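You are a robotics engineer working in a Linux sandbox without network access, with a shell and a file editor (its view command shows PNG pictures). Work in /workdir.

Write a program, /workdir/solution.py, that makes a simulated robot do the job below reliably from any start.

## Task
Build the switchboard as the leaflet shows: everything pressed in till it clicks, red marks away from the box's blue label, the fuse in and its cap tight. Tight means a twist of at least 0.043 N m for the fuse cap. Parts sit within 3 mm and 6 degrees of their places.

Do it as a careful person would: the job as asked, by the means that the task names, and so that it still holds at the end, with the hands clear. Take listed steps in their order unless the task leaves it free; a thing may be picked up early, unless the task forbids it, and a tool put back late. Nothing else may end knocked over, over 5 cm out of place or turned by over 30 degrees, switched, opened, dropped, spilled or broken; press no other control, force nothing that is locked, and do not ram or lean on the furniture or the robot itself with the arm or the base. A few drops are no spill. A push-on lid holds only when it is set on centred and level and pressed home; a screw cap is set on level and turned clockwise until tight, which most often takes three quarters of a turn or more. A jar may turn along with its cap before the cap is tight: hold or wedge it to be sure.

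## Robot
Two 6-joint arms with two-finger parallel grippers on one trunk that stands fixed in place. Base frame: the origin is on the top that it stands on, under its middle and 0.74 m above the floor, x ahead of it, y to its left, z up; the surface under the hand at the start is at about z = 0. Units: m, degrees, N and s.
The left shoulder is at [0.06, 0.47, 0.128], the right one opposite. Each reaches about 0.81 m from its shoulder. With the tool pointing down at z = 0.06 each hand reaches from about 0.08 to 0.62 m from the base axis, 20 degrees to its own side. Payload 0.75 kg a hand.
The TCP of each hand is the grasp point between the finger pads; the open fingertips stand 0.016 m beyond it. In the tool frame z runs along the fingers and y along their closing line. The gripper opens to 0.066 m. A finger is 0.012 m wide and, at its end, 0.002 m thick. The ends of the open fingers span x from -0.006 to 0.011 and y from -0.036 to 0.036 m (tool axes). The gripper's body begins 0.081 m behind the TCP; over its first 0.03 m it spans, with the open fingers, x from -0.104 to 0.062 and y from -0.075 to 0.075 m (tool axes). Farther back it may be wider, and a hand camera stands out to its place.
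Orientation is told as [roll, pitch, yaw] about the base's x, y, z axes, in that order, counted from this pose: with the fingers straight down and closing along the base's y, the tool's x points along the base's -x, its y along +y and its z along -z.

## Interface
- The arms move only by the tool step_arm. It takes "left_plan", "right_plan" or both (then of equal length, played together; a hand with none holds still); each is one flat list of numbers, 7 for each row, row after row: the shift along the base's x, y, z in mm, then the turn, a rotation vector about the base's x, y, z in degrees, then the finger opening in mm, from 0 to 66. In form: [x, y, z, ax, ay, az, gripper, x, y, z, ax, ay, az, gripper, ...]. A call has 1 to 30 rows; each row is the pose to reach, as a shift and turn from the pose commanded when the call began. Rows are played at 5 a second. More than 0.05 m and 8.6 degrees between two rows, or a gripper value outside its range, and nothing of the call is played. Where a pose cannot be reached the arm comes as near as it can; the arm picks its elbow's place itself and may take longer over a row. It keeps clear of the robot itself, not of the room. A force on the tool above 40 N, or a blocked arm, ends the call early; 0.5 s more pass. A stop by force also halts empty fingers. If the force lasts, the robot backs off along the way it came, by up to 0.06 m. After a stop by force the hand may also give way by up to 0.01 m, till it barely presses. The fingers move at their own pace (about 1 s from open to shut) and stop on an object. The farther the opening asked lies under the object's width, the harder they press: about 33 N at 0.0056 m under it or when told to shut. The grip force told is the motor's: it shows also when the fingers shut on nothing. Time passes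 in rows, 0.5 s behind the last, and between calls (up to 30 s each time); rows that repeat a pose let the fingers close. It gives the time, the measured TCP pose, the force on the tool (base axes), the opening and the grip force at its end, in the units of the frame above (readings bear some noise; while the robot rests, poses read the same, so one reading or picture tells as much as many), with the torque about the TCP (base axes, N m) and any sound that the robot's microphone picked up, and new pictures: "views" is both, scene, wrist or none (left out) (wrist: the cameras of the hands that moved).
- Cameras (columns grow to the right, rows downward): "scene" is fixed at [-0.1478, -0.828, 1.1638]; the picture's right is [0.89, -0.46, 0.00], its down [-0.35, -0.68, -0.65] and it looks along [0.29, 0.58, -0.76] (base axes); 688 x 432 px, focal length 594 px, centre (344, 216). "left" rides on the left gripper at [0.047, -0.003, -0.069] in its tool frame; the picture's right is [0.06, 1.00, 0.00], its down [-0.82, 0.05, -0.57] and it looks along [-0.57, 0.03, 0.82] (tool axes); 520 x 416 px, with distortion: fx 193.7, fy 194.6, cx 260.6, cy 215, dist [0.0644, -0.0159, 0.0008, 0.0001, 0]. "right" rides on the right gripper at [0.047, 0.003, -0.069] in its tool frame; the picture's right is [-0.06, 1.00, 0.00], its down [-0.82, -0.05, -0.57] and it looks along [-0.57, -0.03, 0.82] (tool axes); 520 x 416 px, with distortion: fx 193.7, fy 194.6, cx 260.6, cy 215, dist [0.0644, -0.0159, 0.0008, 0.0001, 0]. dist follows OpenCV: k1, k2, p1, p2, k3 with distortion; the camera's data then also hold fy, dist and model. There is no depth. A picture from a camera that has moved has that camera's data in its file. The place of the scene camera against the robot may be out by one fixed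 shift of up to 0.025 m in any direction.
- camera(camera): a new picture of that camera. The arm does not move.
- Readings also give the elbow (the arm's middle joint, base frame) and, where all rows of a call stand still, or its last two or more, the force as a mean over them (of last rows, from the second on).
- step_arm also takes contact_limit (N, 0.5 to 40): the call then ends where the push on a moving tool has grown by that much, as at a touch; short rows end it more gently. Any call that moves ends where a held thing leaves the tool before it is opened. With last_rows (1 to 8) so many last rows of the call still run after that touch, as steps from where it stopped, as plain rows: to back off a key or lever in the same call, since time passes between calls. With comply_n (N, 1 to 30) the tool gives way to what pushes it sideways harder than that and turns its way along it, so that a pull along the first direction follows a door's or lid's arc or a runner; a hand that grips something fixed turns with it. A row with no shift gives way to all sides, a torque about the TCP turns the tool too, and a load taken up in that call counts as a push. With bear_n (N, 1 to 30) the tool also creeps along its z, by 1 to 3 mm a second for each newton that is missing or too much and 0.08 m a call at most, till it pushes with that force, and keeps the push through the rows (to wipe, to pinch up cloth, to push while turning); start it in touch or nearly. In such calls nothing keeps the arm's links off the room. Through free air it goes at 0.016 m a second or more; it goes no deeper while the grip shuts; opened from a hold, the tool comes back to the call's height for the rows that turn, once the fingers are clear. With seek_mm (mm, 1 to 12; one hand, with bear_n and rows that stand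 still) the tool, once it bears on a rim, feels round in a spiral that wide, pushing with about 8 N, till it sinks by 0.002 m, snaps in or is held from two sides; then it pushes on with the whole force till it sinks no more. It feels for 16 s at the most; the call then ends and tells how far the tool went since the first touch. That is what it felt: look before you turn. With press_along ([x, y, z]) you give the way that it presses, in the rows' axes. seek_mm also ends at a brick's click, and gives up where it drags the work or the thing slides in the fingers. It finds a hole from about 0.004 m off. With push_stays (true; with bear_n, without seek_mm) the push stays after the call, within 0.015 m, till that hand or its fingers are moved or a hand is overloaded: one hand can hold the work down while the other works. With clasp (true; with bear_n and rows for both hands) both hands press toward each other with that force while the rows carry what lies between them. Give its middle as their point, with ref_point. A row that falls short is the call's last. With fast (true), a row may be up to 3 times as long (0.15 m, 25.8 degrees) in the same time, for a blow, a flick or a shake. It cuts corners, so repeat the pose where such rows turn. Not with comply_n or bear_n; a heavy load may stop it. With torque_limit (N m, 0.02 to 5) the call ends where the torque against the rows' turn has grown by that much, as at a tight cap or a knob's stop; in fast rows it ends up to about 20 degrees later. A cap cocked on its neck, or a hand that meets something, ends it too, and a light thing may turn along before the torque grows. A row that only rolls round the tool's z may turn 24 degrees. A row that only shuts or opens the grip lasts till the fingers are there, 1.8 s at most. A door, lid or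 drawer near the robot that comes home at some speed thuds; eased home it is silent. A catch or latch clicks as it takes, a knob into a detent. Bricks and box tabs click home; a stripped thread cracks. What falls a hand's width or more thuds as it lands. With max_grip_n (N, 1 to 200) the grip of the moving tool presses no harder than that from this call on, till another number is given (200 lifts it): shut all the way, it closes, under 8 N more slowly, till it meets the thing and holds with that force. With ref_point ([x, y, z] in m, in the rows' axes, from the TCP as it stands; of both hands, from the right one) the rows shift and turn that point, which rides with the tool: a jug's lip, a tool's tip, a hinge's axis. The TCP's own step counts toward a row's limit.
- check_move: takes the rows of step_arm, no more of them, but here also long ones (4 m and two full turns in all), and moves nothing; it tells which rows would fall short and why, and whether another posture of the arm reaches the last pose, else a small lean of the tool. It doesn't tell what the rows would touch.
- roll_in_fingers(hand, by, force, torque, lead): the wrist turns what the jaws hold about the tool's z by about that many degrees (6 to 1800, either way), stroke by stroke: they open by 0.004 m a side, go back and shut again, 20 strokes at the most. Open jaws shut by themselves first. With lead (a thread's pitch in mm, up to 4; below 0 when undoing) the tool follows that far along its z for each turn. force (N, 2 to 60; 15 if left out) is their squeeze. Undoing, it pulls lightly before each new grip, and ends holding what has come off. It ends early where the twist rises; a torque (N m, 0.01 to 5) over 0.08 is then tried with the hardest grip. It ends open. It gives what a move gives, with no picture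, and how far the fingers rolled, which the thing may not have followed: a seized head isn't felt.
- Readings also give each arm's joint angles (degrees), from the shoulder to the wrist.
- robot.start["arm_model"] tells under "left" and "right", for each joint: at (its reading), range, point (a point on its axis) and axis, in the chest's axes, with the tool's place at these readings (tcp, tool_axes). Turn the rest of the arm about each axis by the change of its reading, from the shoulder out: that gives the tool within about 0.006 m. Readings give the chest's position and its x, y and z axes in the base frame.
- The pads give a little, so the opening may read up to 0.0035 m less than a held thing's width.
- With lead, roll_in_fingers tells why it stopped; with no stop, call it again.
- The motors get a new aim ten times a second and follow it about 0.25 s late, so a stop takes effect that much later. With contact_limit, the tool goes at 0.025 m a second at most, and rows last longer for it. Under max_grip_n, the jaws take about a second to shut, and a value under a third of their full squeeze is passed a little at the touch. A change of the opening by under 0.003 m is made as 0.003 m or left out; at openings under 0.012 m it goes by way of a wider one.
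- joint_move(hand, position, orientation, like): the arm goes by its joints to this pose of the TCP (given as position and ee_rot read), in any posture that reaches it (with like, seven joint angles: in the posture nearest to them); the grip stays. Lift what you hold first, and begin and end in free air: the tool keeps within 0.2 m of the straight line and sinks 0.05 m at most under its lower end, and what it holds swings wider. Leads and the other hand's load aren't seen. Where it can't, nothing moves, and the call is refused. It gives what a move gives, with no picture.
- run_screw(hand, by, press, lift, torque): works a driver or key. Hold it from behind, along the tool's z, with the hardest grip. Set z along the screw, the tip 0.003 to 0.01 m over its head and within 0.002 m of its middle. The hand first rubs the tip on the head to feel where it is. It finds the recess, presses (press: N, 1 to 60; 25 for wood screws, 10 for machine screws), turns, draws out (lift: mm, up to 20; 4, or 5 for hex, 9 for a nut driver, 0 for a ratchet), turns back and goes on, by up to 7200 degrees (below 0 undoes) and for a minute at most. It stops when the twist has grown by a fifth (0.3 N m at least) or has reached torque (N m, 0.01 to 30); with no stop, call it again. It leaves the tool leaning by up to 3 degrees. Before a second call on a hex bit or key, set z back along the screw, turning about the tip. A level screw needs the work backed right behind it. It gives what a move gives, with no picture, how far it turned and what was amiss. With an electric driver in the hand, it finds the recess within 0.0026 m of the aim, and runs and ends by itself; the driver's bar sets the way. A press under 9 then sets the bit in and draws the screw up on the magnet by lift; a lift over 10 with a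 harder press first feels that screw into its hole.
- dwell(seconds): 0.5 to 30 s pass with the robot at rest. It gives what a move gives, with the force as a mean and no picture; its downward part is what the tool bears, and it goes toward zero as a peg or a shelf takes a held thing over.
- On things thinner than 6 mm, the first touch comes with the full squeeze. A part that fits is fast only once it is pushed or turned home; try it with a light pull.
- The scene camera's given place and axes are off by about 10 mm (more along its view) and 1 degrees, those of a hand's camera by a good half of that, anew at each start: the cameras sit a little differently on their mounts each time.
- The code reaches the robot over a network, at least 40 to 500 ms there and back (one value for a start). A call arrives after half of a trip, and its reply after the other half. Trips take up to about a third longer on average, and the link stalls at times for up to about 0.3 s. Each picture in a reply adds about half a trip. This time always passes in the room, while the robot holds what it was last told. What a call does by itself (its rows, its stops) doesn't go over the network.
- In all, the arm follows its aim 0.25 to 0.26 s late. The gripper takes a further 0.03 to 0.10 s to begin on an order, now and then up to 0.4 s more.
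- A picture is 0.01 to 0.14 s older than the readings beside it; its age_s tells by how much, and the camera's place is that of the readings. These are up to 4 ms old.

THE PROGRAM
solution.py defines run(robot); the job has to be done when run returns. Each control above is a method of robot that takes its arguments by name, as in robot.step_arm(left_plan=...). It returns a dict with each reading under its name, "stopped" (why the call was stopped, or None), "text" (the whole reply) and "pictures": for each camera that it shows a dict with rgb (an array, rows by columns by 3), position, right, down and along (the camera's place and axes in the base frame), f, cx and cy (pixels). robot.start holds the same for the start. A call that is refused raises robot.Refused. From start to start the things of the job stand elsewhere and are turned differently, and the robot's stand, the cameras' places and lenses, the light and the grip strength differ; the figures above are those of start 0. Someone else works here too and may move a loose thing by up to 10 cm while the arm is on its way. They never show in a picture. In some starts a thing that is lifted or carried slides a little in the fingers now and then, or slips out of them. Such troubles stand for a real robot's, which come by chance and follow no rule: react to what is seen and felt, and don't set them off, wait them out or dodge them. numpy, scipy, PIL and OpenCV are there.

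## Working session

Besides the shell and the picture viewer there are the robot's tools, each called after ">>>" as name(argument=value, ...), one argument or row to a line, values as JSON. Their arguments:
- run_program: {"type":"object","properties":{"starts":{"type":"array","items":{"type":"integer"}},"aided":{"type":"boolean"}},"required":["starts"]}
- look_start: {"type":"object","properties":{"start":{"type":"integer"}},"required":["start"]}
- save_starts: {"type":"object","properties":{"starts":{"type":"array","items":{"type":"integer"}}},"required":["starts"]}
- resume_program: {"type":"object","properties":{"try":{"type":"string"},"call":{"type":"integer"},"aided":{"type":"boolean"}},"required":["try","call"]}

Start 0 reads:
time_s: 0.0
left_position: [0.3346, 0.112, 0.2665]
left_ee_rot: [0.7, 0.5, -0.2]
left_wrist_force: [0.5, -0.5, 0.6]
left_torque: [0.0, -0.01, 0.0]
left_opening: 0.0659
left_gripper_force: 0.0
left_joint angles: [52.5, 21.6, 0.0, 52.7, 0.0, 106.6, 52.2]
left_elbow: [0.161, 0.339, 0.385]
right_position: [0.3651, -0.2027, 0.2266]
right_ee_rot: [-0.7, 0.5, 0.3]
right_wrist_force: [0.1, 0.0, -0.1]
right_torque: [0.03, 0.03, -0.01]
right_opening: 0.0659
right_gripper_force: 0.1
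right_joint angles: [41.3, 9.6, 0.0, 78.1, -0.1, 93.2, 41.0]
right_elbow: [0.1421, -0.3981, 0.4142]
chest position: [-0.0, -0.0002, 0.1279]
chest axes: [[1.0, 0.0004, 0.0], [-0.0004, 1.0, 0.0], [0.0, 0.0, 1.0]]
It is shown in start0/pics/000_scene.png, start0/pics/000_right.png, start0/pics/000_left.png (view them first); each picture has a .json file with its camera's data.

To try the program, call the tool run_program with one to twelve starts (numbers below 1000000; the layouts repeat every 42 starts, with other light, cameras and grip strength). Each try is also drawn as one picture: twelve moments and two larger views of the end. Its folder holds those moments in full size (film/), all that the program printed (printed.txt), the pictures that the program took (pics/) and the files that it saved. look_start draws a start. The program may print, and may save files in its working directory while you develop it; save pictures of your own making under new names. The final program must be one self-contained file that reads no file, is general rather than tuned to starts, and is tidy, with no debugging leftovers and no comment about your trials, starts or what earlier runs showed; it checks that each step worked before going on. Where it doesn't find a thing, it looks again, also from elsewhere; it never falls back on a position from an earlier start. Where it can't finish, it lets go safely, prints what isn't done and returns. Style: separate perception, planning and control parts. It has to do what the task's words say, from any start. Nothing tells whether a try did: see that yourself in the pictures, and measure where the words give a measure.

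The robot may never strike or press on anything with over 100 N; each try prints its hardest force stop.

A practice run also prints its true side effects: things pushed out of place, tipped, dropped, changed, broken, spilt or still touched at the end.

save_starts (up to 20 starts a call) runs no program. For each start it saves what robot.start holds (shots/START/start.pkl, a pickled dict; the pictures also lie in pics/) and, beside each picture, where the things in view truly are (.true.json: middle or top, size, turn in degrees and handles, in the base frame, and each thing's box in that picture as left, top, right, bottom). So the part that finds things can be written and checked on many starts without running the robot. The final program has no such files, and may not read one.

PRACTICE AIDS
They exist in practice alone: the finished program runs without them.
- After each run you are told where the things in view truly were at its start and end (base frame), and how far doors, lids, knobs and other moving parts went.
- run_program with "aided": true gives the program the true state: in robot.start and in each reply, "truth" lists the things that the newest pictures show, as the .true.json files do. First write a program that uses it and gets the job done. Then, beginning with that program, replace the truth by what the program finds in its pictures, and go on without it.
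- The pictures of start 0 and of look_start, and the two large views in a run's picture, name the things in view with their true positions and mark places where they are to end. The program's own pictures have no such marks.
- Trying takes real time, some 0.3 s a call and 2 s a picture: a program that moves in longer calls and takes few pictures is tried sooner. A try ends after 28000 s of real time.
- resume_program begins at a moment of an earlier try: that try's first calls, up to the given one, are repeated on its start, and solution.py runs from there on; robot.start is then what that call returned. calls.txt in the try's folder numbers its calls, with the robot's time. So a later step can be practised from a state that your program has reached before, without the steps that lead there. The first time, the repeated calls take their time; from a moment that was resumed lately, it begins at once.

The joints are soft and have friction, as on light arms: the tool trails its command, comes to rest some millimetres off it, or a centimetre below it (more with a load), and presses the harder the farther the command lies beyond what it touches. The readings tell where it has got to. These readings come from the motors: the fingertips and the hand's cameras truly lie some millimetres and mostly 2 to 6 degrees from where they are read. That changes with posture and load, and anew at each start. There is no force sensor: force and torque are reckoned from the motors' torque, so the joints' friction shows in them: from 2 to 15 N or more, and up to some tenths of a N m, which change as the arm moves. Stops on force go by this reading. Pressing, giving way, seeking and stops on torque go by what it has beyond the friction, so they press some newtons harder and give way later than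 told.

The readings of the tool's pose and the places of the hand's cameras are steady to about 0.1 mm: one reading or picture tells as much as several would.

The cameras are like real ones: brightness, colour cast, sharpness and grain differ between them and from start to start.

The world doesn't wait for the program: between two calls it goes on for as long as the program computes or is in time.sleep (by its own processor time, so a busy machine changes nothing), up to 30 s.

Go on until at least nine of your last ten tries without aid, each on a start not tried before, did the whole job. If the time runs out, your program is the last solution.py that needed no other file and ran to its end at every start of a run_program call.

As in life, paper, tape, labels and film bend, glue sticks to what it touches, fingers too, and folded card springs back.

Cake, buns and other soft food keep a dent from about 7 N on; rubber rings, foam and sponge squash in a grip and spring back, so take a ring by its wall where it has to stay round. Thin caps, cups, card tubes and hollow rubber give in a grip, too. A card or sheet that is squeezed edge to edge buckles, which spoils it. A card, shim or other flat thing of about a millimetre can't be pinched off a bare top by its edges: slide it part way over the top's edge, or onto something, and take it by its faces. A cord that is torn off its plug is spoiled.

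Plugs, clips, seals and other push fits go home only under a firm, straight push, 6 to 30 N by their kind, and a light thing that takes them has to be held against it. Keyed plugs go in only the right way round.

```bash
cd /workdir; ls -laR . | head -50; cat start0/pics/*.json; nproc; free -g; python3 -c "import sys,cv2,numpy,scipy;print(sys.version,cv2.__version__,numpy.__version__,scipy.__version__)"; pip list 2>/dev/null
```

```text
.:
total 16
drwxr-xr-x  4 agent agent 4096 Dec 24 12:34 .
drwxr-xr-x 22 root  root  4096 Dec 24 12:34 ..
drwxr-xr-x  2 agent agent 4096 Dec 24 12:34 pics
drwxr-xr-x  3 agent agent 4096 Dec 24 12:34 start0

./pics:
total 8
drwxr-xr-x 2 agent agent 4096 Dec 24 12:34 .
drwxr-xr-x 4 agent agent 4096 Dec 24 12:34 ..

./start0:
total 12
drwxr-xr-x 3 agent agent 4096 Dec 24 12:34 .
drwxr-xr-x 4 agent agent 4096 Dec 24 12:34 ..
drwxr-xr-x 2 agent agent 4096 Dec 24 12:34 pics

./start0/pics:
total 1024
drwxr-xr-x 2 agent agent   4096 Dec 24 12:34 .
drwxr-xr-x 3 agent agent   4096 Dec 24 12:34 ..
-rw-r--r-- 1 agent agent    275 Jan  1  1970 000_left.json
-rw-r--r-- 1 agent agent 349118 Jan  1  1970 000_left.png
-rw-r--r-- 1 agent agent    278 Jan  1  1970 000_right.json
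-rw-r--r-- 1 agent agent 283102 Jan  1  1970 000_right.png
-rw-r--r-- 1 agent agent    199 Jan  1  1970 000_scene.json
-rw-r--r-- 1 agent agent 385138 Jan  1  1970 000_scene.png
{"position": [0.2882, 0.1091, 0.3353], "right": [-0.0553, 0.9984, 0.0116], "down": [0.8236, 0.0391, 0.566], "along": [0.5646, 0.0408, -0.8244], "f": 193.7, "cx": 260.6, "cy": 215.0, "fy": 194.6, "dist": [0.0644, -0.0159, 0.0008, 0.0001, 0], "model": "radial", "age_s": 0.069}{"position": [0.3179, -0.1991, 0.2952], "right": [0.0549, 0.9984, -0.0145], "down": [0.8235, -0.0371, 0.5661], "along": [0.5647, -0.0431, -0.8242], "f": 193.7, "cx": 260.6, "cy": 215.0, "fy": 194.6, "dist": [0.0644, -0.0159, 0.0008, 0.0001, 0], "model": "radial", "age_s": 0.07}{"position": [-0.1478, -0.828, 1.1638], "right": [0.8904, -0.4551, 0.0], "down": [-0.3467, -0.6784, -0.6477], "along": [0.2948, 0.5767, -0.7619], "f": 593.5, "cx": 344.0, "cy": 216.0, "age_s": 0.079}2
               total        used        free      shared  buff/cache   available
Mem:               3           0           3           0           0           3
Swap:              0           0           0
3.13.15 (main, Aug  5 2026, 12:25:43) [GCC 15.3.0] 4.12.0 2.3.5 1.16.1
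```

View /workdir/start0/pics/000_scene.png

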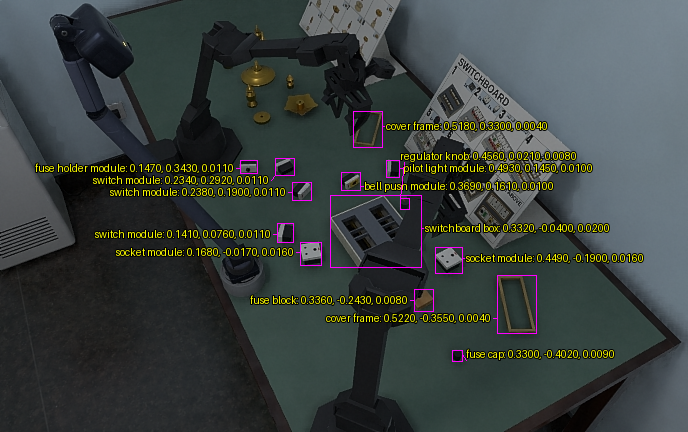

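View /workdir/start0/pics/000_right.png

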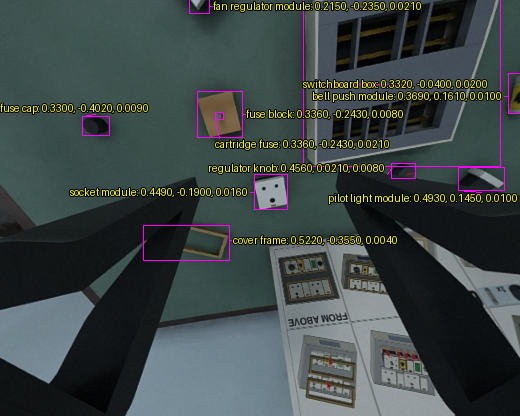

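View /workdir/start0/pics/000_left.png

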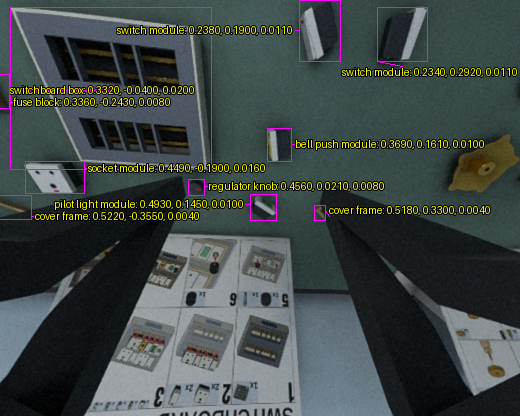

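>>> save_starts(
  starts=[0,1,2,3,4,5,6,7,8,9,10,11,12,13,14,15,16,17,18,19],
)

```text
shots/0: start.pkl, pics/000_scene.true.json, pics/000_right.true.json, pics/000_left.true.json
shots/1: start.pkl, pics/000_scene.true.json, pics/000_right.true.json, pics/000_left.true.json
shots/2: start.pkl, pics/000_scene.true.json, pics/000_right.true.json, pics/000_left.true.json
shots/3: start.pkl, pics/000_scene.true.json, pics/000_right.true.json, pics/000_left.true.json
shots/4: start.pkl, pics/000_scene.true.json, pics/000_right.true.json, pics/000_left.true.json
shots/5: start.pkl, pics/000_scene.true.json, pics/000_right.true.json, pics/000_left.true.json
shots/6: start.pkl, pics/000_scene.true.json, pics/000_right.true.json, pics/000_left.true.json
shots/7: start.pkl, pics/000_scene.true.json, pics/000_right.true.json, pics/000_left.true.json
shots/8: start.pkl, pics/000_scene.true.json, pics/000_right.true.json, pics/000_left.true.json
shots/9: start.pkl, pics/000_scene.true.json, pics/000_right.true.json, pics/000_left.true.json
shots/10: start.pkl, pics/000_scene.true.json, pics/000_right.true.json, pics/000_left.true.json
shots/11: start.pkl, pics/000_scene.true.json, pics/000_right.true.json, pics/000_left.true.json
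shots/12: start.pkl, pics/000_scene.true.json, pics/000_right.true.json, pics/000_left.true.json
shots/13: start.pkl, pics/000_scene.true.json, pics/000_right.true.json, pics/000_left.true.json
shots/14: start.pkl, pics/000_scene.true.json, pics/000_right.true.json, pics/000_left.true.json
shots/15: start.pkl, pics/000_scene.true.json, pics/000_right.true.json, pics/000_left.true.json
shots/16: start.pkl, pics/000_scene.true.json, pics/000_right.true.json, pics/000_left.true.json
shots/17: start.pkl, pics/000_scene.true.json, pics/000_right.true.json, pics/000_left.true.json
shots/18: start.pkl, pics/000_scene.true.json, pics/000_right.true.json, pics/000_left.true.json
shots/19: start.pkl, pics/000_scene.true.json, pics/000_right.true.json, pics/000_left.true.json
```

>>> look_start(
  start=1,
)

```text
time_s: 0.0
left_position: [0.3319, 0.1198, 0.2718]
left_ee_rot: [0.7, 0.5, -0.2]
left_wrist_force: [0.2, -0.6, 0.0]
left_torque: [-0.01, -0.03, 0.01]
left_opening: 0.066
left_gripper_force: 0.1
left_joint angles: [52.2, 19.9, 0.0, 54.3, 0.0, 106.7, 51.9]
left_elbow: [0.1571, 0.3449, 0.3901]
right_position: [0.3203, -0.1487, 0.263]
right_ee_rot: [-0.5, 0.5, 0.3]
right_wrist_force: [0.5, 0.0, 0.2]
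right_torque: [-0.04, -0.06, -0.01]
right_opening: 0.066
right_gripper_force: 0.0
right_joint angles: [50.9, 12.0, 0.0, 67.7, 0.1, 101.1, 50.6]
right_elbow: [0.136, -0.3759, 0.4091]
chest position: [0.0, 0.0001, 0.1279]
chest axes: [[1.0, 0.0004, 0.0], [-0.0004, 1.0, 0.0], [0.0, 0.0, 1.0]]
pictures: runs/002_start1/pics/000_scene.png, runs/002_start1/pics/000_right.png, runs/002_start1/pics/000_left.png
```

```bash
cd /workdir; ls -R shots/0 runs; cat shots/0/pics/000_scene.true.json; echo; python3 -c "
import pickle,numpy as np
s=pickle.load(open('shots/0/start.pkl','rb'))
for k,v in s.items():
    if k=='pictures':
        for c,p in v.items(): print(c,{a:(b.shape if hasattr(b,'shape') and a=='rgb' else b) for a,b in p.items()})
    else: print(k,repr(v))
"
```

```text
runs:
002_start1

runs/002_start1:
pics

runs/002_start1/pics:
000_left.json
000_left.png
000_right.json
000_right.png
000_scene.json
000_scene.png

shots/0:
pics
start.pkl

shots/0/pics:
000_left.json
000_left.png
000_left.true.json
000_right.json
000_right.png
000_right.true.json
000_scene.json
000_scene.png
000_scene.true.json
{"time_s": 0.0, "things": [{"name": "switchboard box", "centre": [0.332, -0.04, 0.02], "size": [0.176, 0.156, 0.04], "yaw": 91.0, "tilt": 0, "foot_top_z": [0.0, 0.04], "box": [330, 195, 421, 267]}, {"name": "cartridge fuse", "centre": [0.336, -0.243, 0.021], "size": [0.006, 0.006, 0.032], "yaw": -86.0, "tilt": 0, "foot_top_z": [0.005, 0.037]}, {"name": "switch module", "centre": [0.234, 0.292, 0.011], "size": [0.022, 0.045, 0.035], "yaw": -82.0, "tilt": 85, "foot_top_z": [-0.002, 0.023], "box": [275, 158, 294, 175]}, {"name": "socket module", "centre": [0.449, -0.19, 0.016], "size": [0.044, 0.045, 0.031], "yaw": -87.0, "tilt": 0, "foot_top_z": [0.0, 0.031], "box": [435, 247, 462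, 273]}, {"name": "switch module", "centre": [0.141, 0.076, 0.011], "size": [0.022, 0.045, 0.035], "yaw": -34.0, "tilt": 85, "foot_top_z": [-0.002, 0.023], "box": [277, 223, 293, 242]}, {"name": "socket module", "centre": [0.168, -0.017, 0.016], "size": [0.044, 0.045, 0.031], "yaw": -107.0, "tilt": 0, "foot_top_z": [0.0, 0.031], "box": [300, 242, 321, 265]}, {"name": "fuse holder module", "centre": [0.147, 0.343, 0.011], "size": [0.022, 0.045, 0.035], "yaw": 65.0, "tilt": 85, "foot_top_z": [-0.002, 0.023], "box": [240, 160, 257, 173]}, {"name": "pilot light module", "centre": [0.493, 0.145, 0.01], "size": [0.022, 0.045, 0.032], "yaw": -33.0, "tilt": 85, "foot_top_z": [-0.002, 0.023], "box": [386, 160, 399, 177]}, {"name": "switch module", "centre": [0.238, 0.19, 0.011], "size": [0.022, 0.045, 0.035], "yaw": 123.0, "tilt": 85, "foot_top_z": [-0.002, 0.023], "box": [292, 182, 311, 200]}, {"name": "bell push module", "centre": [0.369, 0.161, 0.01], "size": [0.022, 0.045, 0.033], "yaw": 103.0, "tilt": 85, "foot_top_z": [-0.002, 0.023], "box": [341, 172, 360, 190]}, {"name": "fan regulator module", "centre": [0.215, -0.235, 0.021], "size": [0.044, 0.045, 0.041], "yaw": -55.0, "tilt": 0, "foot_top_z": [0.0, 0.041]}, {"name": "regulator knob", "centre": [0.456, 0.021, 0.008], "size": [0.025, 0.025, 0.016], "yaw": -1.0, "tilt": 0, "foot_top_z": [0.0, 0.017], "box": [400, 198, 409, 209]}, {"name": "fuse cap", "centre": [0.33, -0.402, 0.009], "size": [0.019, 0.019, 0.018], "yaw": -46.0, "tilt": 0, "foot_top_z": [0.0, 0.018], "box": [452, 350, 462, 361]}, {"name": "cover frame", "centre": [0.518, 0.33, 0.004], "size": [0.148, 0.059, 0.008], "yaw": 50.0, "tilt": 0, "foot_top_z": [0.0, 0.008], "box": [353, 111, 382, 147]}, {"name": "cover frame", "centre": [0.522, -0.355, 0.004], "size":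 [0.148, 0.059, 0.008], "yaw": 63.0, "tilt": 0, "foot_top_z": [0.0, 0.008], "box": [497, 275, 536, 333]}, {"name": "fuse block", "centre": [0.336, -0.243, 0.008], "size": [0.044, 0.044, 0.015], "yaw": -86.0, "tilt": 0, "foot_top_z": [0.0, 0.015], "box": [414, 289, 433, 311]}]}
stopped None
text 'time_s: 0.0\nleft_position: [0.3346, 0.112, 0.2665]\nleft_ee_rot: [0.7, 0.5, -0.2]\nleft_wrist_force: [0.5, -0.5, 0.6]\nleft_torque: [0.0, -0.01, 0.0]\nleft_opening: 0.0659\nleft_gripper_force: 0.0\nleft_joint angles: [52.5, 21.6, 0.0, 52.7, 0.0, 106.6, 52.2]\nleft_elbow: [0.161, 0.339, 0.385]\nright_position: [0.3651, -0.2027, 0.2266]\nright_ee_rot: [-0.7, 0.5, 0.3]\nright_wrist_force: [0.1, 0.0, -0.1]\nright_torque: [0.03, 0.03, -0.01]\nright_opening: 0.0659\nright_gripper_force: 0.1\nright_joint angles: [41.3, 9.6, 0.0, 78.1, -0.1, 93.2, 41.0]\nright_elbow: [0.1421, -0.3981, 0.4142]\nchest position: [-0.0, -0.0002, 0.1279]\nchest axes: [[1.0, 0.0004, 0.0], [-0.0004, 1.0, 0.0], [0.0, 0.0, 1.0]]'
time_s 0.0
left_position [0.3346, 0.112, 0.2665]
left_ee_rot [0.7, 0.5, -0.2]
left_wrist_force [0.5, -0.5, 0.6]
left_torque [0.0, -0.01, 0.0]
left_opening 0.0659
left_gripper_force 0.0
left_joint angles [52.5, 21.6, 0.0, 52.7, 0.0, 106.6, 52.2]
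left_elbow [0.161, 0.339, 0.385]
right_position [0.3651, -0.2027, 0.2266]
right_ee_rot [-0.7, 0.5, 0.3]
right_wrist_force [0.1, 0.0, -0.1]
right_torque [0.03, 0.03, -0.01]
right_opening 0.0659
right_gripper_force 0.1
right_joint angles [41.3, 9.6, 0.0, 78.1, -0.1, 93.2, 41.0]
right_elbow [0.1421, -0.3981, 0.4142]
chest position [-0.0, -0.0002, 0.1279]
chest axes [[1.0, 0.0004, 0.0], [-0.0004, 1.0, 0.0], [0.0, 0.0, 1.0]]
scene {'position': array([-0.1478, -0.828 ,  1.1638]), 'right': array([ 0.8904, -0.4551,  0.    ]), 'down': array([-0.3467, -0.6784, -0.6477]), 'along': array([ 0.2948,  0.5767, -0.7619]), 'f': 593.5, 'cx': 344.0, 'cy': 216.0, 'age_s': 0.079, 'rgb': (432, 688, 3)}
right {'position': array([ 0.3179, -0.1991,  0.2952]), 'right': array([ 0.0549,  0.9984, -0.0145]), 'down': array([ 0.8235, -0.0371,  0.5661]), 'along': array([ 0.5647, -0.0431, -0.8242]), 'f': 193.7, 'cx': 260.6, 'cy': 215.0, 'fy': 194.6, 'dist': array([ 0.0644, -0.0159,  0.0008,  0.0001,  0.    ]), 'model': 'radial', 'age_s': 0.07, 'rgb': (416, 520, 3)}
left {'position': array([0.2882, 0.1091, 0.3353]), 'right': array([-0.0553,  0.9984,  0.0116]), 'down': array([0.8236, 0.0391, 0.566 ]), 'along': array([ 0.5646,  0.0408, -0.8244]), 'f': 193.7, 'cx': 260.6, 'cy': 215.0, 'fy': 194.6, 'dist': array([ 0.0644, -0.0159,  0.0008,  0.0001,  0.    ]), 'model': 'radial', 'age_s': 0.069, 'rgb': (416, 520, 3)}
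arm_model {'left': {'at': [52.52, 21.59, 0.0, 52.71, 0.02, 106.62, 52.23], 'range': [[-175.0, 175.0], [-104.0, 70.0], [0.0, 0.0], [2.0, 178.0], [-175.0, 175.0], [-105.0, 126.0], [-175.0, 175.0]], 'point': [[0.06, 0.47, -0.048], [0.06, 0.47, 0.0], [0.06, 0.47, 0.0], [0.1608, 0.3385, 0.2571], [0.278, 0.1857, 0.3112], [0.3366, 0.1093, 0.3383], [0.3355, 0.1106, 0.2335]], 'axis': [[0.0, 0.0, -1.0], [0.7936, 0.6084, 0.0], [0.0, 0.0, 0.0], [0.7936, 0.6084, 0.0], [-0.5857, 0.764, -0.2706], [0.7937, 0.6083, -0.0004], [0.01, -0.0125, 0.9999]], 'slides': [False, False, False, False, False, False, False], 'tcp': [0.3346, 0.1117, 0.1385], 'tool_axes': [[-0.9999, 0.0044, 0.0093], [0.0045, 0.9999, 0.0124], [-0.0092, 0.0125, -0.9999]]}, 'right': {'at': [41.29, 9.58, 0.0, 78.07, -0.13, 93.24, 40.97], 'range': [[-175.0, 175.0], [-104.0, 70.0], [0.0, 0.0], [2.0, 178.0], [-175.0, 175.0], [-105.0, 126.0], [-175.0, 175.0]], 'point': [[0.06, -0.47, -0.048], [0.06, -0.47, 0.0], [0.06, -0.47, 0.0], [0.1416, -0.3983, 0.2859], [0.2918, -0.2665, 0.2942], [0.3668, -0.2005, 0.2983], [0.3658, -0.2018, 0.1935]], 'axis': [[0.0, 0.0, 1.0], [-0.6599, 0.7514, 0.0], [0.0, 0.0, 0.0], [-0.6599, 0.7514, 0.0], [0.7507, 0.6593, 0.041], [-0.6598, 0.7514, -0.0023], [-0.0101, -0.0119, -0.9999]], 'slides': [False, False, False, False, False, False, False], 'tcp': [0.3649, -0.2029, 0.0985], 'tool_axes': [[-0.9999, -0.0046, 0.0093], [-0.0047, 0.9999, -0.0119], [-0.0093, -0.0119, -0.9999]]}}
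```

View /workdir/runs/002_start1/pics/000_scene.png

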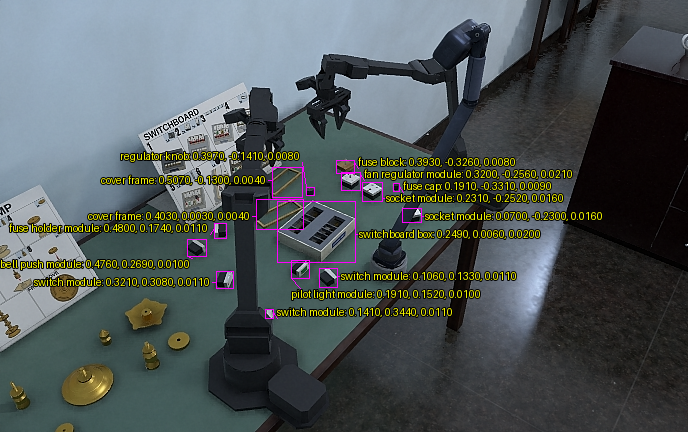

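>>> save_starts(
  starts=[20,21,22,23,24,25,26,27,28,29,30,31,32,33,34,35,36,37,38,39],
)

```text
shots/20: start.pkl, pics/000_scene.true.json, pics/000_right.true.json, pics/000_left.true.json
shots/21: start.pkl, pics/000_scene.true.json, pics/000_right.true.json, pics/000_left.true.json
shots/22: start.pkl, pics/000_scene.true.json, pics/000_right.true.json, pics/000_left.true.json
shots/23: start.pkl, pics/000_scene.true.json, pics/000_right.true.json, pics/000_left.true.json
shots/24: start.pkl, pics/000_scene.true.json, pics/000_right.true.json, pics/000_left.true.json
shots/25: start.pkl, pics/000_scene.true.json, pics/000_right.true.json, pics/000_left.true.json
shots/26: start.pkl, pics/000_scene.true.json, pics/000_right.true.json, pics/000_left.true.json
shots/27: start.pkl, pics/000_scene.true.json, pics/000_right.true.json, pics/000_left.true.json
shots/28: start.pkl, pics/000_scene.true.json, pics/000_right.true.json, pics/000_left.true.json
shots/29: start.pkl, pics/000_scene.true.json, pics/000_right.true.json, pics/000_left.true.json
shots/30: start.pkl, pics/000_scene.true.json, pics/000_right.true.json, pics/000_left.true.json
shots/31: start.pkl, pics/000_scene.true.json, pics/000_right.true.json, pics/000_left.true.json
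shots/32: start.pkl, pics/000_scene.true.json, pics/000_right.true.json, pics/000_left.true.json
shots/33: start.pkl, pics/000_scene.true.json, pics/000_right.true.json, pics/000_left.true.json
shots/34: start.pkl, pics/000_scene.true.json, pics/000_right.true.json, pics/000_left.true.json
shots/35: start.pkl, pics/000_scene.true.json, pics/000_right.true.json, pics/000_left.true.json
shots/36: start.pkl, pics/000_scene.true.json, pics/000_right.true.json, pics/000_left.true.json
shots/37: start.pkl, pics/000_scene.true.json, pics/000_right.true.json, pics/000_left.true.json
shots/38: start.pkl, pics/000_scene.true.json, pics/000_right.true.json, pics/000_left.true.json
shots/39: start.pkl, pics/000_scene.true.json, pics/000_right.true.json, pics/000_left.true.json
```

>>> save_starts(
  starts=[40,41,42,43,44],
)

```text
shots/40: start.pkl, pics/000_scene.true.json, pics/000_right.true.json, pics/000_left.true.json
shots/41: start.pkl, pics/000_scene.true.json, pics/000_right.true.json, pics/000_left.true.json
shots/42: start.pkl, pics/000_scene.true.json, pics/000_right.true.json, pics/000_left.true.json
shots/43: start.pkl, pics/000_scene.true.json, pics/000_right.true.json, pics/000_left.true.json
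shots/44: start.pkl, pics/000_scene.true.json, pics/000_right.true.json, pics/000_left.true.json
```

```bash
cd /workdir; mkdir -p dev; cat > dev/mont.py <<'E'
import cv2,numpy as np,sys
def mont(files,cols,out,scale=1.0,labels=None):
    ims=[cv2.imread(f) if isinstance(f,str) else f for f in files]
    ims=[cv2.resize(i,None,fx=scale,fy=scale,interpolation=cv2.INTER_AREA if scale<1 else cv2.INTER_CUBIC) for i in ims]
    h=max(i.shape[0] for i in ims);w=max(i.shape[1] for i in ims)
    rows=(len(ims)+cols-1)//cols
    M=np.zeros((rows*h,cols*w,3),np.uint8)
    for k,i in enumerate(ims):
        if labels: 
            i=i.copy(); cv2.putText(i,str(labels[k]),(4,16),0,0.5,(0,255,255),1)
        M[k//cols*h:k//cols*h+i.shape[0],k%cols*w:k%cols*w+i.shape[1]]=i
    cv2.imwrite(out,M)
E
cd dev; python3 -c "
from mont import *
mont(['../shots/%d/pics/000_scene.png'%i for i in range(9)],3,'m0.png',labels=list(range(9)))
"
```

```text
(no output)
```

View /workdir/dev/m0.png

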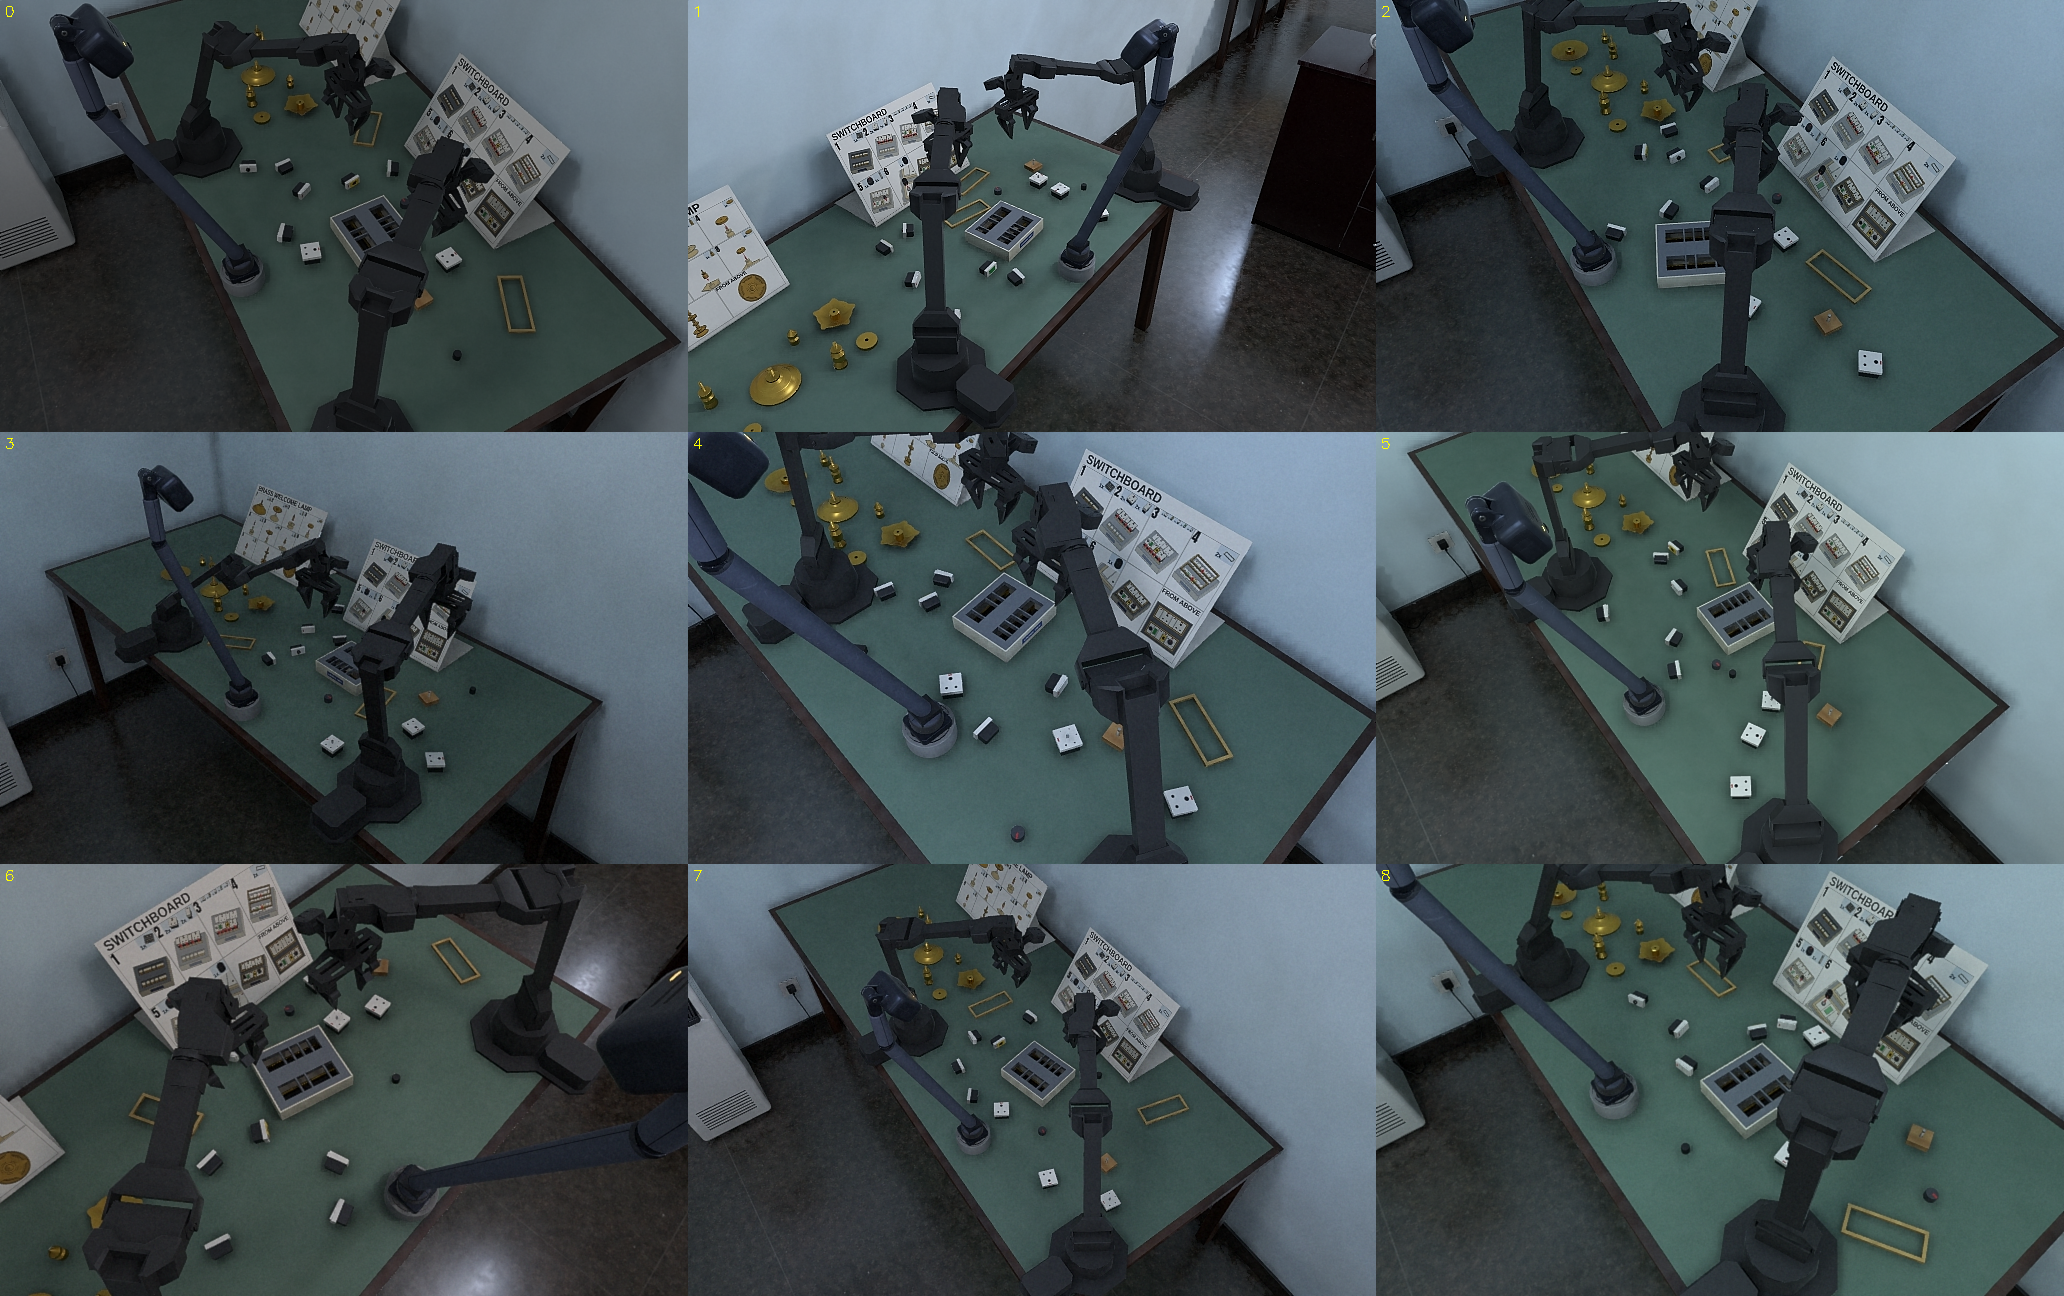

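```bash
cd /workdir; python3 -c "
import json,glob
for s in range(45):
    T={}
    for c in ['scene','left','right']:
        for t in json.load(open(f'shots/{s}/pics/000_{c}.true.json'))['things']:
            T[(t['name'],tuple(t['centre']))]=t
    if s<4 or s>41:
      print('---',s)
      for k,t in sorted(T.items()): print('  ',t['name'],t['centre'],t['size'],t['yaw'],t['tilt'],{a:b for a,b in t.items() if a not in ('name','centre','size','yaw','tilt','box','foot_top_z')})
import collections
D=collections.defaultdict(list)
for s in range(42):
    T={}
    for c in ['scene','left','right']:
        for t in json.load(open(f'shots/{s}/pics/000_{c}.true.json'))['things']:
            T[(t['name'],tuple(t['centre']))]=t
    for t in T.values(): D[t['name']].append(t)
import numpy as np
for n,L in D.items():
    C=np.array([t['centre'] for t in L]);print(n,len(L),C.min(0),C.max(0),collections.Counter(t['tilt'] for t in L),collections.Counter(tuple(t['size']) for t in L))
print([(t['centre'][:2],t['yaw']) for t in D['switchboard box']])
"
```

```text
--- 0
   bell push module [0.369, 0.161, 0.01] [0.022, 0.045, 0.033] 103.0 85 {}
   cartridge fuse [0.336, -0.243, 0.021] [0.006, 0.006, 0.032] -86.0 0 {}
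   cover frame [0.518, 0.33, 0.004] [0.148, 0.059, 0.008] 50.0 0 {}
   cover frame [0.522, -0.355, 0.004] [0.148, 0.059, 0.008] 63.0 0 {}
   fan regulator module [0.215, -0.235, 0.021] [0.044, 0.045, 0.041] -55.0 0 {}
   fuse block [0.336, -0.243, 0.008] [0.044, 0.044, 0.015] -86.0 0 {}
   fuse cap [0.33, -0.402, 0.009] [0.019, 0.019, 0.018] -46.0 0 {}
   fuse holder module [0.147, 0.343, 0.011] [0.022, 0.045, 0.035] 65.0 85 {}
   pilot light module [0.493, 0.145, 0.01] [0.022, 0.045, 0.032] -33.0 85 {}
   regulator knob [0.456, 0.021, 0.008] [0.025, 0.025, 0.016] -1.0 0 {}
   socket module [0.168, -0.017, 0.016] [0.044, 0.045, 0.031] -107.0 0 {}
   socket module [0.449, -0.19, 0.016] [0.044, 0.045, 0.031] -87.0 0 {}
   switch module [0.141, 0.076, 0.011] [0.022, 0.045, 0.035] -34.0 85 {}
   switch module [0.234, 0.292, 0.011] [0.022, 0.045, 0.035] -82.0 85 {}
   switch module [0.238, 0.19, 0.011] [0.022, 0.045, 0.035] 123.0 85 {}
   switchboard box [0.332, -0.04, 0.02] [0.176, 0.156, 0.04] 91.0 0 {}
--- 1
   bell push module [0.476, 0.269, 0.01] [0.022, 0.045, 0.033] 89.0 85 {}
   cartridge fuse [0.393, -0.326, 0.021] [0.006, 0.006, 0.032] -97.0 0 {}
   cover frame [0.403, 0.003, 0.004] [0.148, 0.059, 0.008] 78.0 0 {}
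   cover frame [0.507, -0.13, 0.004] [0.148, 0.059, 0.008] 95.0 0 {}
   fan regulator module [0.32, -0.256, 0.021] [0.044, 0.045, 0.041] 178.0 0 {}
   fuse block [0.393, -0.326, 0.008] [0.044, 0.044, 0.015] -97.0 0 {}
   fuse cap [0.191, -0.331, 0.009] [0.019, 0.019, 0.018] -83.0 0 {}
   fuse holder module [0.48, 0.174, 0.011] [0.022, 0.045, 0.035] -134.0 85 {}
   pilot light module [0.191, 0.152, 0.01] [0.022, 0.045, 0.032] 4.0 85 {}
   regulator knob [0.397, -0.141, 0.008] [0.025, 0.025, 0.016] -115.0 0 {}
   socket module [0.07, -0.23, 0.016] [0.044, 0.045, 0.031] 53.0 0 {}
   socket module [0.231, -0.252, 0.016] [0.044, 0.045, 0.031] -7.0 0 {}
   switch module [0.106, 0.133, 0.011] [0.022, 0.045, 0.035] 75.0 85 {}
   switch module [0.141, 0.344, 0.011] [0.022, 0.045, 0.035] 41.0 85 {}
   switch module [0.321, 0.308, 0.011] [0.022, 0.045, 0.035] 31.0 85 {}
   switchboard box [0.249, 0.006, 0.02] [0.176, 0.156, 0.04] -87.0 0 {}
--- 2
   bell push module [0.263, 0.283, 0.01] [0.022, 0.045, 0.033] 148.0 85 {}
   cartridge fuse [0.358, -0.396, 0.021] [0.006, 0.006, 0.032] -94.0 0 {}
   cover frame [0.457, -0.311, 0.004] [0.148, 0.059, 0.008] 99.0 0 {}
   cover frame [0.497, 0.171, 0.004] [0.148, 0.059, 0.008] 0.0 0 {}
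   fan regulator module [0.23, -0.277, 0.021] [0.044, 0.045, 0.041] -155.0 0 {}
   fuse cap [0.376, -0.112, 0.009] [0.019, 0.019, 0.018] 25.0 0 {}
   fuse holder module [0.337, 0.225, 0.011] [0.022, 0.045, 0.035] 96.0 85 {}
   pilot light module [0.082, 0.063, 0.01] [0.022, 0.045, 0.032] -140.0 85 {}
   regulator knob [0.477, -0.046, 0.008] [0.025, 0.025, 0.016] -88.0 0 {}
   socket module [0.363, -0.52, 0.016] [0.044, 0.045, 0.031] -131.0 0 {}
   socket module [0.41, -0.172, 0.016] [0.044, 0.045, 0.031] -176.0 0 {}
   switch module [0.227, 0.059, 0.011] [0.022, 0.045, 0.035] -58.0 85 {}
   switch module [0.358, 0.086, 0.011] [0.022, 0.045, 0.035] 108.0 85 {}
   switch module [0.373, 0.321, 0.011] [0.022, 0.045, 0.035] -94.0 85 {}
   switchboard box [0.209, -0.096, 0.02] [0.176, 0.156, 0.04] 153.0 0 {}
   switchboard leaflet [0.658, -0.119, 0.133] [0.42, 0.193, 0.265] -92.0 0 {}
--- 3
   bell push module [0.486, -0.025, 0.01] [0.022, 0.045, 0.033] -149.0 85 {}
   cartridge fuse [0.413, -0.342, 0.021] [0.006, 0.006, 0.032] -109.0 0 {}
   cover frame [0.173, 0.296, 0.004] [0.148, 0.059, 0.008] -55.0 0 {}
   cover frame [0.29, -0.247, 0.004] [0.148, 0.059, 0.008] 15.0 0 {}
   fan regulator module [0.069, -0.297, 0.021] [0.044, 0.045, 0.041] 3.0 0 {}
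   fuse block [0.413, -0.342, 0.008] [0.044, 0.044, 0.015] -109.0 0 {}
   fuse cap [0.536, -0.409, 0.009] [0.019, 0.019, 0.018] 8.0 0 {}
   fuse holder module [0.294, 0.107, 0.011] [0.022, 0.045, 0.035] 68.0 85 {}
   pilot light module [0.43, 0.047, 0.01] [0.022, 0.045, 0.032] -126.0 85 {}
   regulator knob [0.202, -0.139, 0.008] [0.025, 0.025, 0.016] -175.0 0 {}
   socket module [0.218, -0.518, 0.016] [0.044, 0.045, 0.031] -134.0 0 {}
   socket module [0.273, -0.4, 0.016] [0.044, 0.045, 0.031] 172.0 0 {}
   switch module [0.196, 0.129, 0.011] [0.022, 0.045, 0.035] 169.0 85 {}
   switch module [0.403, 0.178, 0.011] [0.022, 0.045, 0.035] 56.0 85 {}
   switch module [0.563, 0.198, 0.011] [0.022, 0.045, 0.035] -147.0 85 {}
   switchboard box [0.35, -0.095, 0.02] [0.176, 0.156, 0.04] -90.0 0 {}
--- 42
   bell push module [0.369, 0.161, 0.01] [0.022, 0.045, 0.033] 103.0 85 {}
   cartridge fuse [0.336, -0.243, 0.021] [0.006, 0.006, 0.032] -86.0 0 {}
   cover frame [0.519, 0.33, 0.004] [0.148, 0.059, 0.008] 50.0 0 {}
   cover frame [0.522, -0.355, 0.004] [0.148, 0.059, 0.008] 63.0 0 {}
   fan regulator module [0.215, -0.235, 0.021] [0.044, 0.045, 0.041] -55.0 0 {}
   fuse block [0.336, -0.243, 0.008] [0.044, 0.044, 0.015] -86.0 0 {}
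   fuse cap [0.33, -0.402, 0.009] [0.019, 0.019, 0.018] -46.0 0 {}
   fuse holder module [0.148, 0.342, 0.011] [0.022, 0.045, 0.035] 65.0 85 {}
   pilot light module [0.493, 0.145, 0.01] [0.022, 0.045, 0.032] -33.0 85 {}
   regulator knob [0.456, 0.021, 0.008] [0.025, 0.025, 0.016] -1.0 0 {}
   socket module [0.168, -0.018, 0.016] [0.044, 0.045, 0.031] -107.0 0 {}
   socket module [0.449, -0.19, 0.016] [0.044, 0.045, 0.031] -87.0 0 {}
   switch module [0.141, 0.075, 0.011] [0.022, 0.045, 0.035] -34.0 85 {}
   switch module [0.234, 0.292, 0.011] [0.022, 0.045, 0.035] -82.0 85 {}
   switch module [0.238, 0.19, 0.011] [0.022, 0.045, 0.035] 123.0 85 {}
   switchboard box [0.332, -0.041, 0.02] [0.176, 0.156, 0.04] 91.0 0 {}
--- 43
   bell push module [0.476, 0.268, 0.01] [0.022, 0.045, 0.033] 89.0 85 {}
   cartridge fuse [0.393, -0.326, 0.021] [0.006, 0.006, 0.032] -97.0 0 {}
   cover frame [0.403, 0.003, 0.004] [0.148, 0.059, 0.008] 78.0 0 {}
   cover frame [0.507, -0.13, 0.004] [0.148, 0.059, 0.008] 95.0 0 {}
   fan regulator module [0.32, -0.256, 0.021] [0.044, 0.045, 0.041] 178.0 0 {}
   fuse block [0.393, -0.326, 0.008] [0.044, 0.044, 0.015] -97.0 0 {}
   fuse cap [0.191, -0.331, 0.009] [0.019, 0.019, 0.018] -83.0 0 {}
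   fuse holder module [0.48, 0.174, 0.011] [0.022, 0.045, 0.035] -134.0 85 {}
   pilot light module [0.191, 0.152, 0.01] [0.022, 0.045, 0.032] 4.0 85 {}
   regulator knob [0.397, -0.141, 0.008] [0.025, 0.025, 0.016] -115.0 0 {}
   socket module [0.07, -0.23, 0.016] [0.044, 0.045, 0.031] 53.0 0 {}
   socket module [0.231, -0.253, 0.016] [0.044, 0.045, 0.031] -7.0 0 {}
   switch module [0.106, 0.133, 0.011] [0.022, 0.045, 0.035] 75.0 85 {}
   switch module [0.141, 0.344, 0.011] [0.022, 0.045, 0.035] 41.0 85 {}
   switch module [0.321, 0.308, 0.011] [0.022, 0.045, 0.035] 31.0 85 {}
   switchboard box [0.249, 0.006, 0.02] [0.176, 0.156, 0.04] -87.0 0 {}
--- 44
   bell push module [0.263, 0.283, 0.01] [0.022, 0.045, 0.033] 148.0 85 {}
   cartridge fuse [0.358, -0.396, 0.021] [0.006, 0.006, 0.032] -94.0 0 {}
   cover frame [0.457, -0.312, 0.004] [0.148, 0.059, 0.008] 99.0 0 {}
   cover frame [0.497, 0.171, 0.004] [0.148, 0.059, 0.008] 0.0 0 {}
   fan regulator module [0.23, -0.278, 0.021] [0.044, 0.045, 0.041] -155.0 0 {}
   fuse cap [0.375, -0.112, 0.009] [0.019, 0.019, 0.018] 25.0 0 {}
   fuse holder module [0.337, 0.225, 0.011] [0.022, 0.045, 0.035] 96.0 85 {}
   pilot light module [0.082, 0.063, 0.01] [0.022, 0.045, 0.032] -140.0 85 {}
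   regulator knob [0.477, -0.046, 0.008] [0.025, 0.025, 0.016] -88.0 0 {}
   socket module [0.363, -0.52, 0.016] [0.044, 0.045, 0.031] -131.0 0 {}
   socket module [0.41, -0.172, 0.016] [0.044, 0.045, 0.031] -176.0 0 {}
   switch module [0.227, 0.059, 0.011] [0.022, 0.045, 0.035] -58.0 85 {}
   switch module [0.358, 0.086, 0.011] [0.022, 0.045, 0.035] 108.0 85 {}
   switch module [0.373, 0.321, 0.011] [0.022, 0.045, 0.035] -94.0 85 {}
   switchboard box [0.209, -0.096, 0.02] [0.176, 0.156, 0.04] 153.0 0 {}
   switchboard leaflet [0.658, -0.119, 0.133] [0.42, 0.193, 0.265] -92.0 0 {}
switchboard box 42 [ 0.209 -0.244  0.02 ] [0.448 0.144 0.02 ] Counter({0: 42}) Counter({(0.176, 0.156, 0.04): 42})
cartridge fuse 37 [ 0.195 -0.481  0.021] [ 0.474 -0.185  0.021] Counter({0: 37}) Counter({(0.006, 0.006, 0.032): 37})
switch module 126 [ 0.    -0.242  0.011] [0.567 0.42  0.011] Counter({85: 126}) Counter({(0.022, 0.045, 0.035): 126})
socket module 84 [ 0.028 -0.603  0.016] [0.566 0.123 0.016] Counter({0: 84}) Counter({(0.044, 0.045, 0.031): 84})
fuse holder module 42 [ 0.047 -0.169  0.011] [0.518 0.393 0.011] Counter({85: 42}) Counter({(0.022, 0.045, 0.035): 42})
pilot light module 41 [ 0.076 -0.212  0.01 ] [0.541 0.372 0.01 ] Counter({85: 41}) Counter({(0.022, 0.045, 0.032): 41})
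bell push module 42 [ 0.055 -0.16   0.01 ] [0.528 0.46  0.01 ] Counter({85: 42}) Counter({(0.022, 0.045, 0.033): 42})
fan regulator module 42 [ 0.069 -0.601  0.021] [ 0.475 -0.028  0.021] Counter({0: 42}) Counter({(0.044, 0.045, 0.041): 42})
regulator knob 42 [-0.01  -0.558  0.008] [0.499 0.244 0.008] Counter({0: 42}) Counter({(0.025, 0.025, 0.016): 42})
fuse cap 40 [ 0.05  -0.459  0.009] [0.591 0.067 0.009] Counter({0: 40}) Counter({(0.019, 0.019, 0.018): 40})
cover frame 84 [ 0.134 -0.609  0.004] [0.599 0.427 0.004] Counter({0: 84}) Counter({(0.148, 0.059, 0.008): 84})
fuse block 33 [ 0.195 -0.463  0.008] [ 0.47  -0.185  0.008] Counter({0: 33}) Counter({(0.044, 0.044, 0.015): 33})
switchboard leaflet 14 [ 0.563 -0.119  0.133] [0.669 0.104 0.133] Counter({0: 14}) Counter({(0.42, 0.193, 0.265): 14})
lamp finial 2 [0.4   0.425 0.024] [0.4   0.425 0.024] Counter({0: 2}) Counter({(0.024, 0.024, 0.047): 2})
lamp oil bowl 1 [0.33  0.465 0.012] [0.33  0.465 0.012] Counter({0: 1}) Counter({(0.103, 0.098, 0.023): 1})
[([0.332, -0.04], 91.0), ([0.249, 0.006], -87.0), ([0.209, -0.096], 153.0), ([0.35, -0.095], -90.0), ([0.298, 0.117], 8.0), ([0.353, 0.07], 175.0), ([0.351, -0.047], 73.0), ([0.29, 0.08], 103.0), ([0.25, -0.169], -179.0), ([0.27, -0.032], 105.0), ([0.389, -0.02], 3.0), ([0.357, 0.025], 176.0), ([0.25, 0.005], -90.0), ([0.416, 0.099], -15.0), ([0.29, -0.019], 83.0), ([0.278, -0.103], 94.0), ([0.3, 0.055], -90.0), ([0.216, 0.007], 145.0), ([0.393, -0.003], -92.0), ([0.354, 0.085], -7.0), ([0.41, -0.244], -88.0), ([0.387, 0.0], -91.0), ([0.345, 0.057], -87.0), ([0.448, -0.008], 179.0), ([0.345, -0.051], -2.0), ([0.393, 0.108], -178.0), ([0.348, -0.002], -91.0), ([0.31, -0.05], -90.0), ([0.397, -0.009], -91.0), ([0.337, -0.069], -7.0), ([0.361, -0.008], -91.0), ([0.258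, -0.1], 132.0), ([0.35, -0.237], -82.0), ([0.394, -0.023], -179.0), ([0.301, -0.056], -90.0), ([0.435, -0.137], -16.0), ([0.365, -0.165], 91.0), ([0.364, 0.073], 40.0), ([0.44, -0.001], -111.0), ([0.298, -0.012], -171.0), ([0.266, 0.144], -90.0), ([0.317, 0.033], -90.0)]
```

```bash
cd /workdir/dev; python3 -c "
from mont import *
mont(['../shots/%d/pics/000_scene.png'%i for i in range(9,21)],3,'m0.png',labels=list(range(9,21)))
mont(['../shots/%d/pics/000_%s.png'%(i,c) for i in range(0,6) for c in ('right','left')],4,'m1.png',labels=[i//2 for i in range(12)])
"
```

```text
(no output)
```

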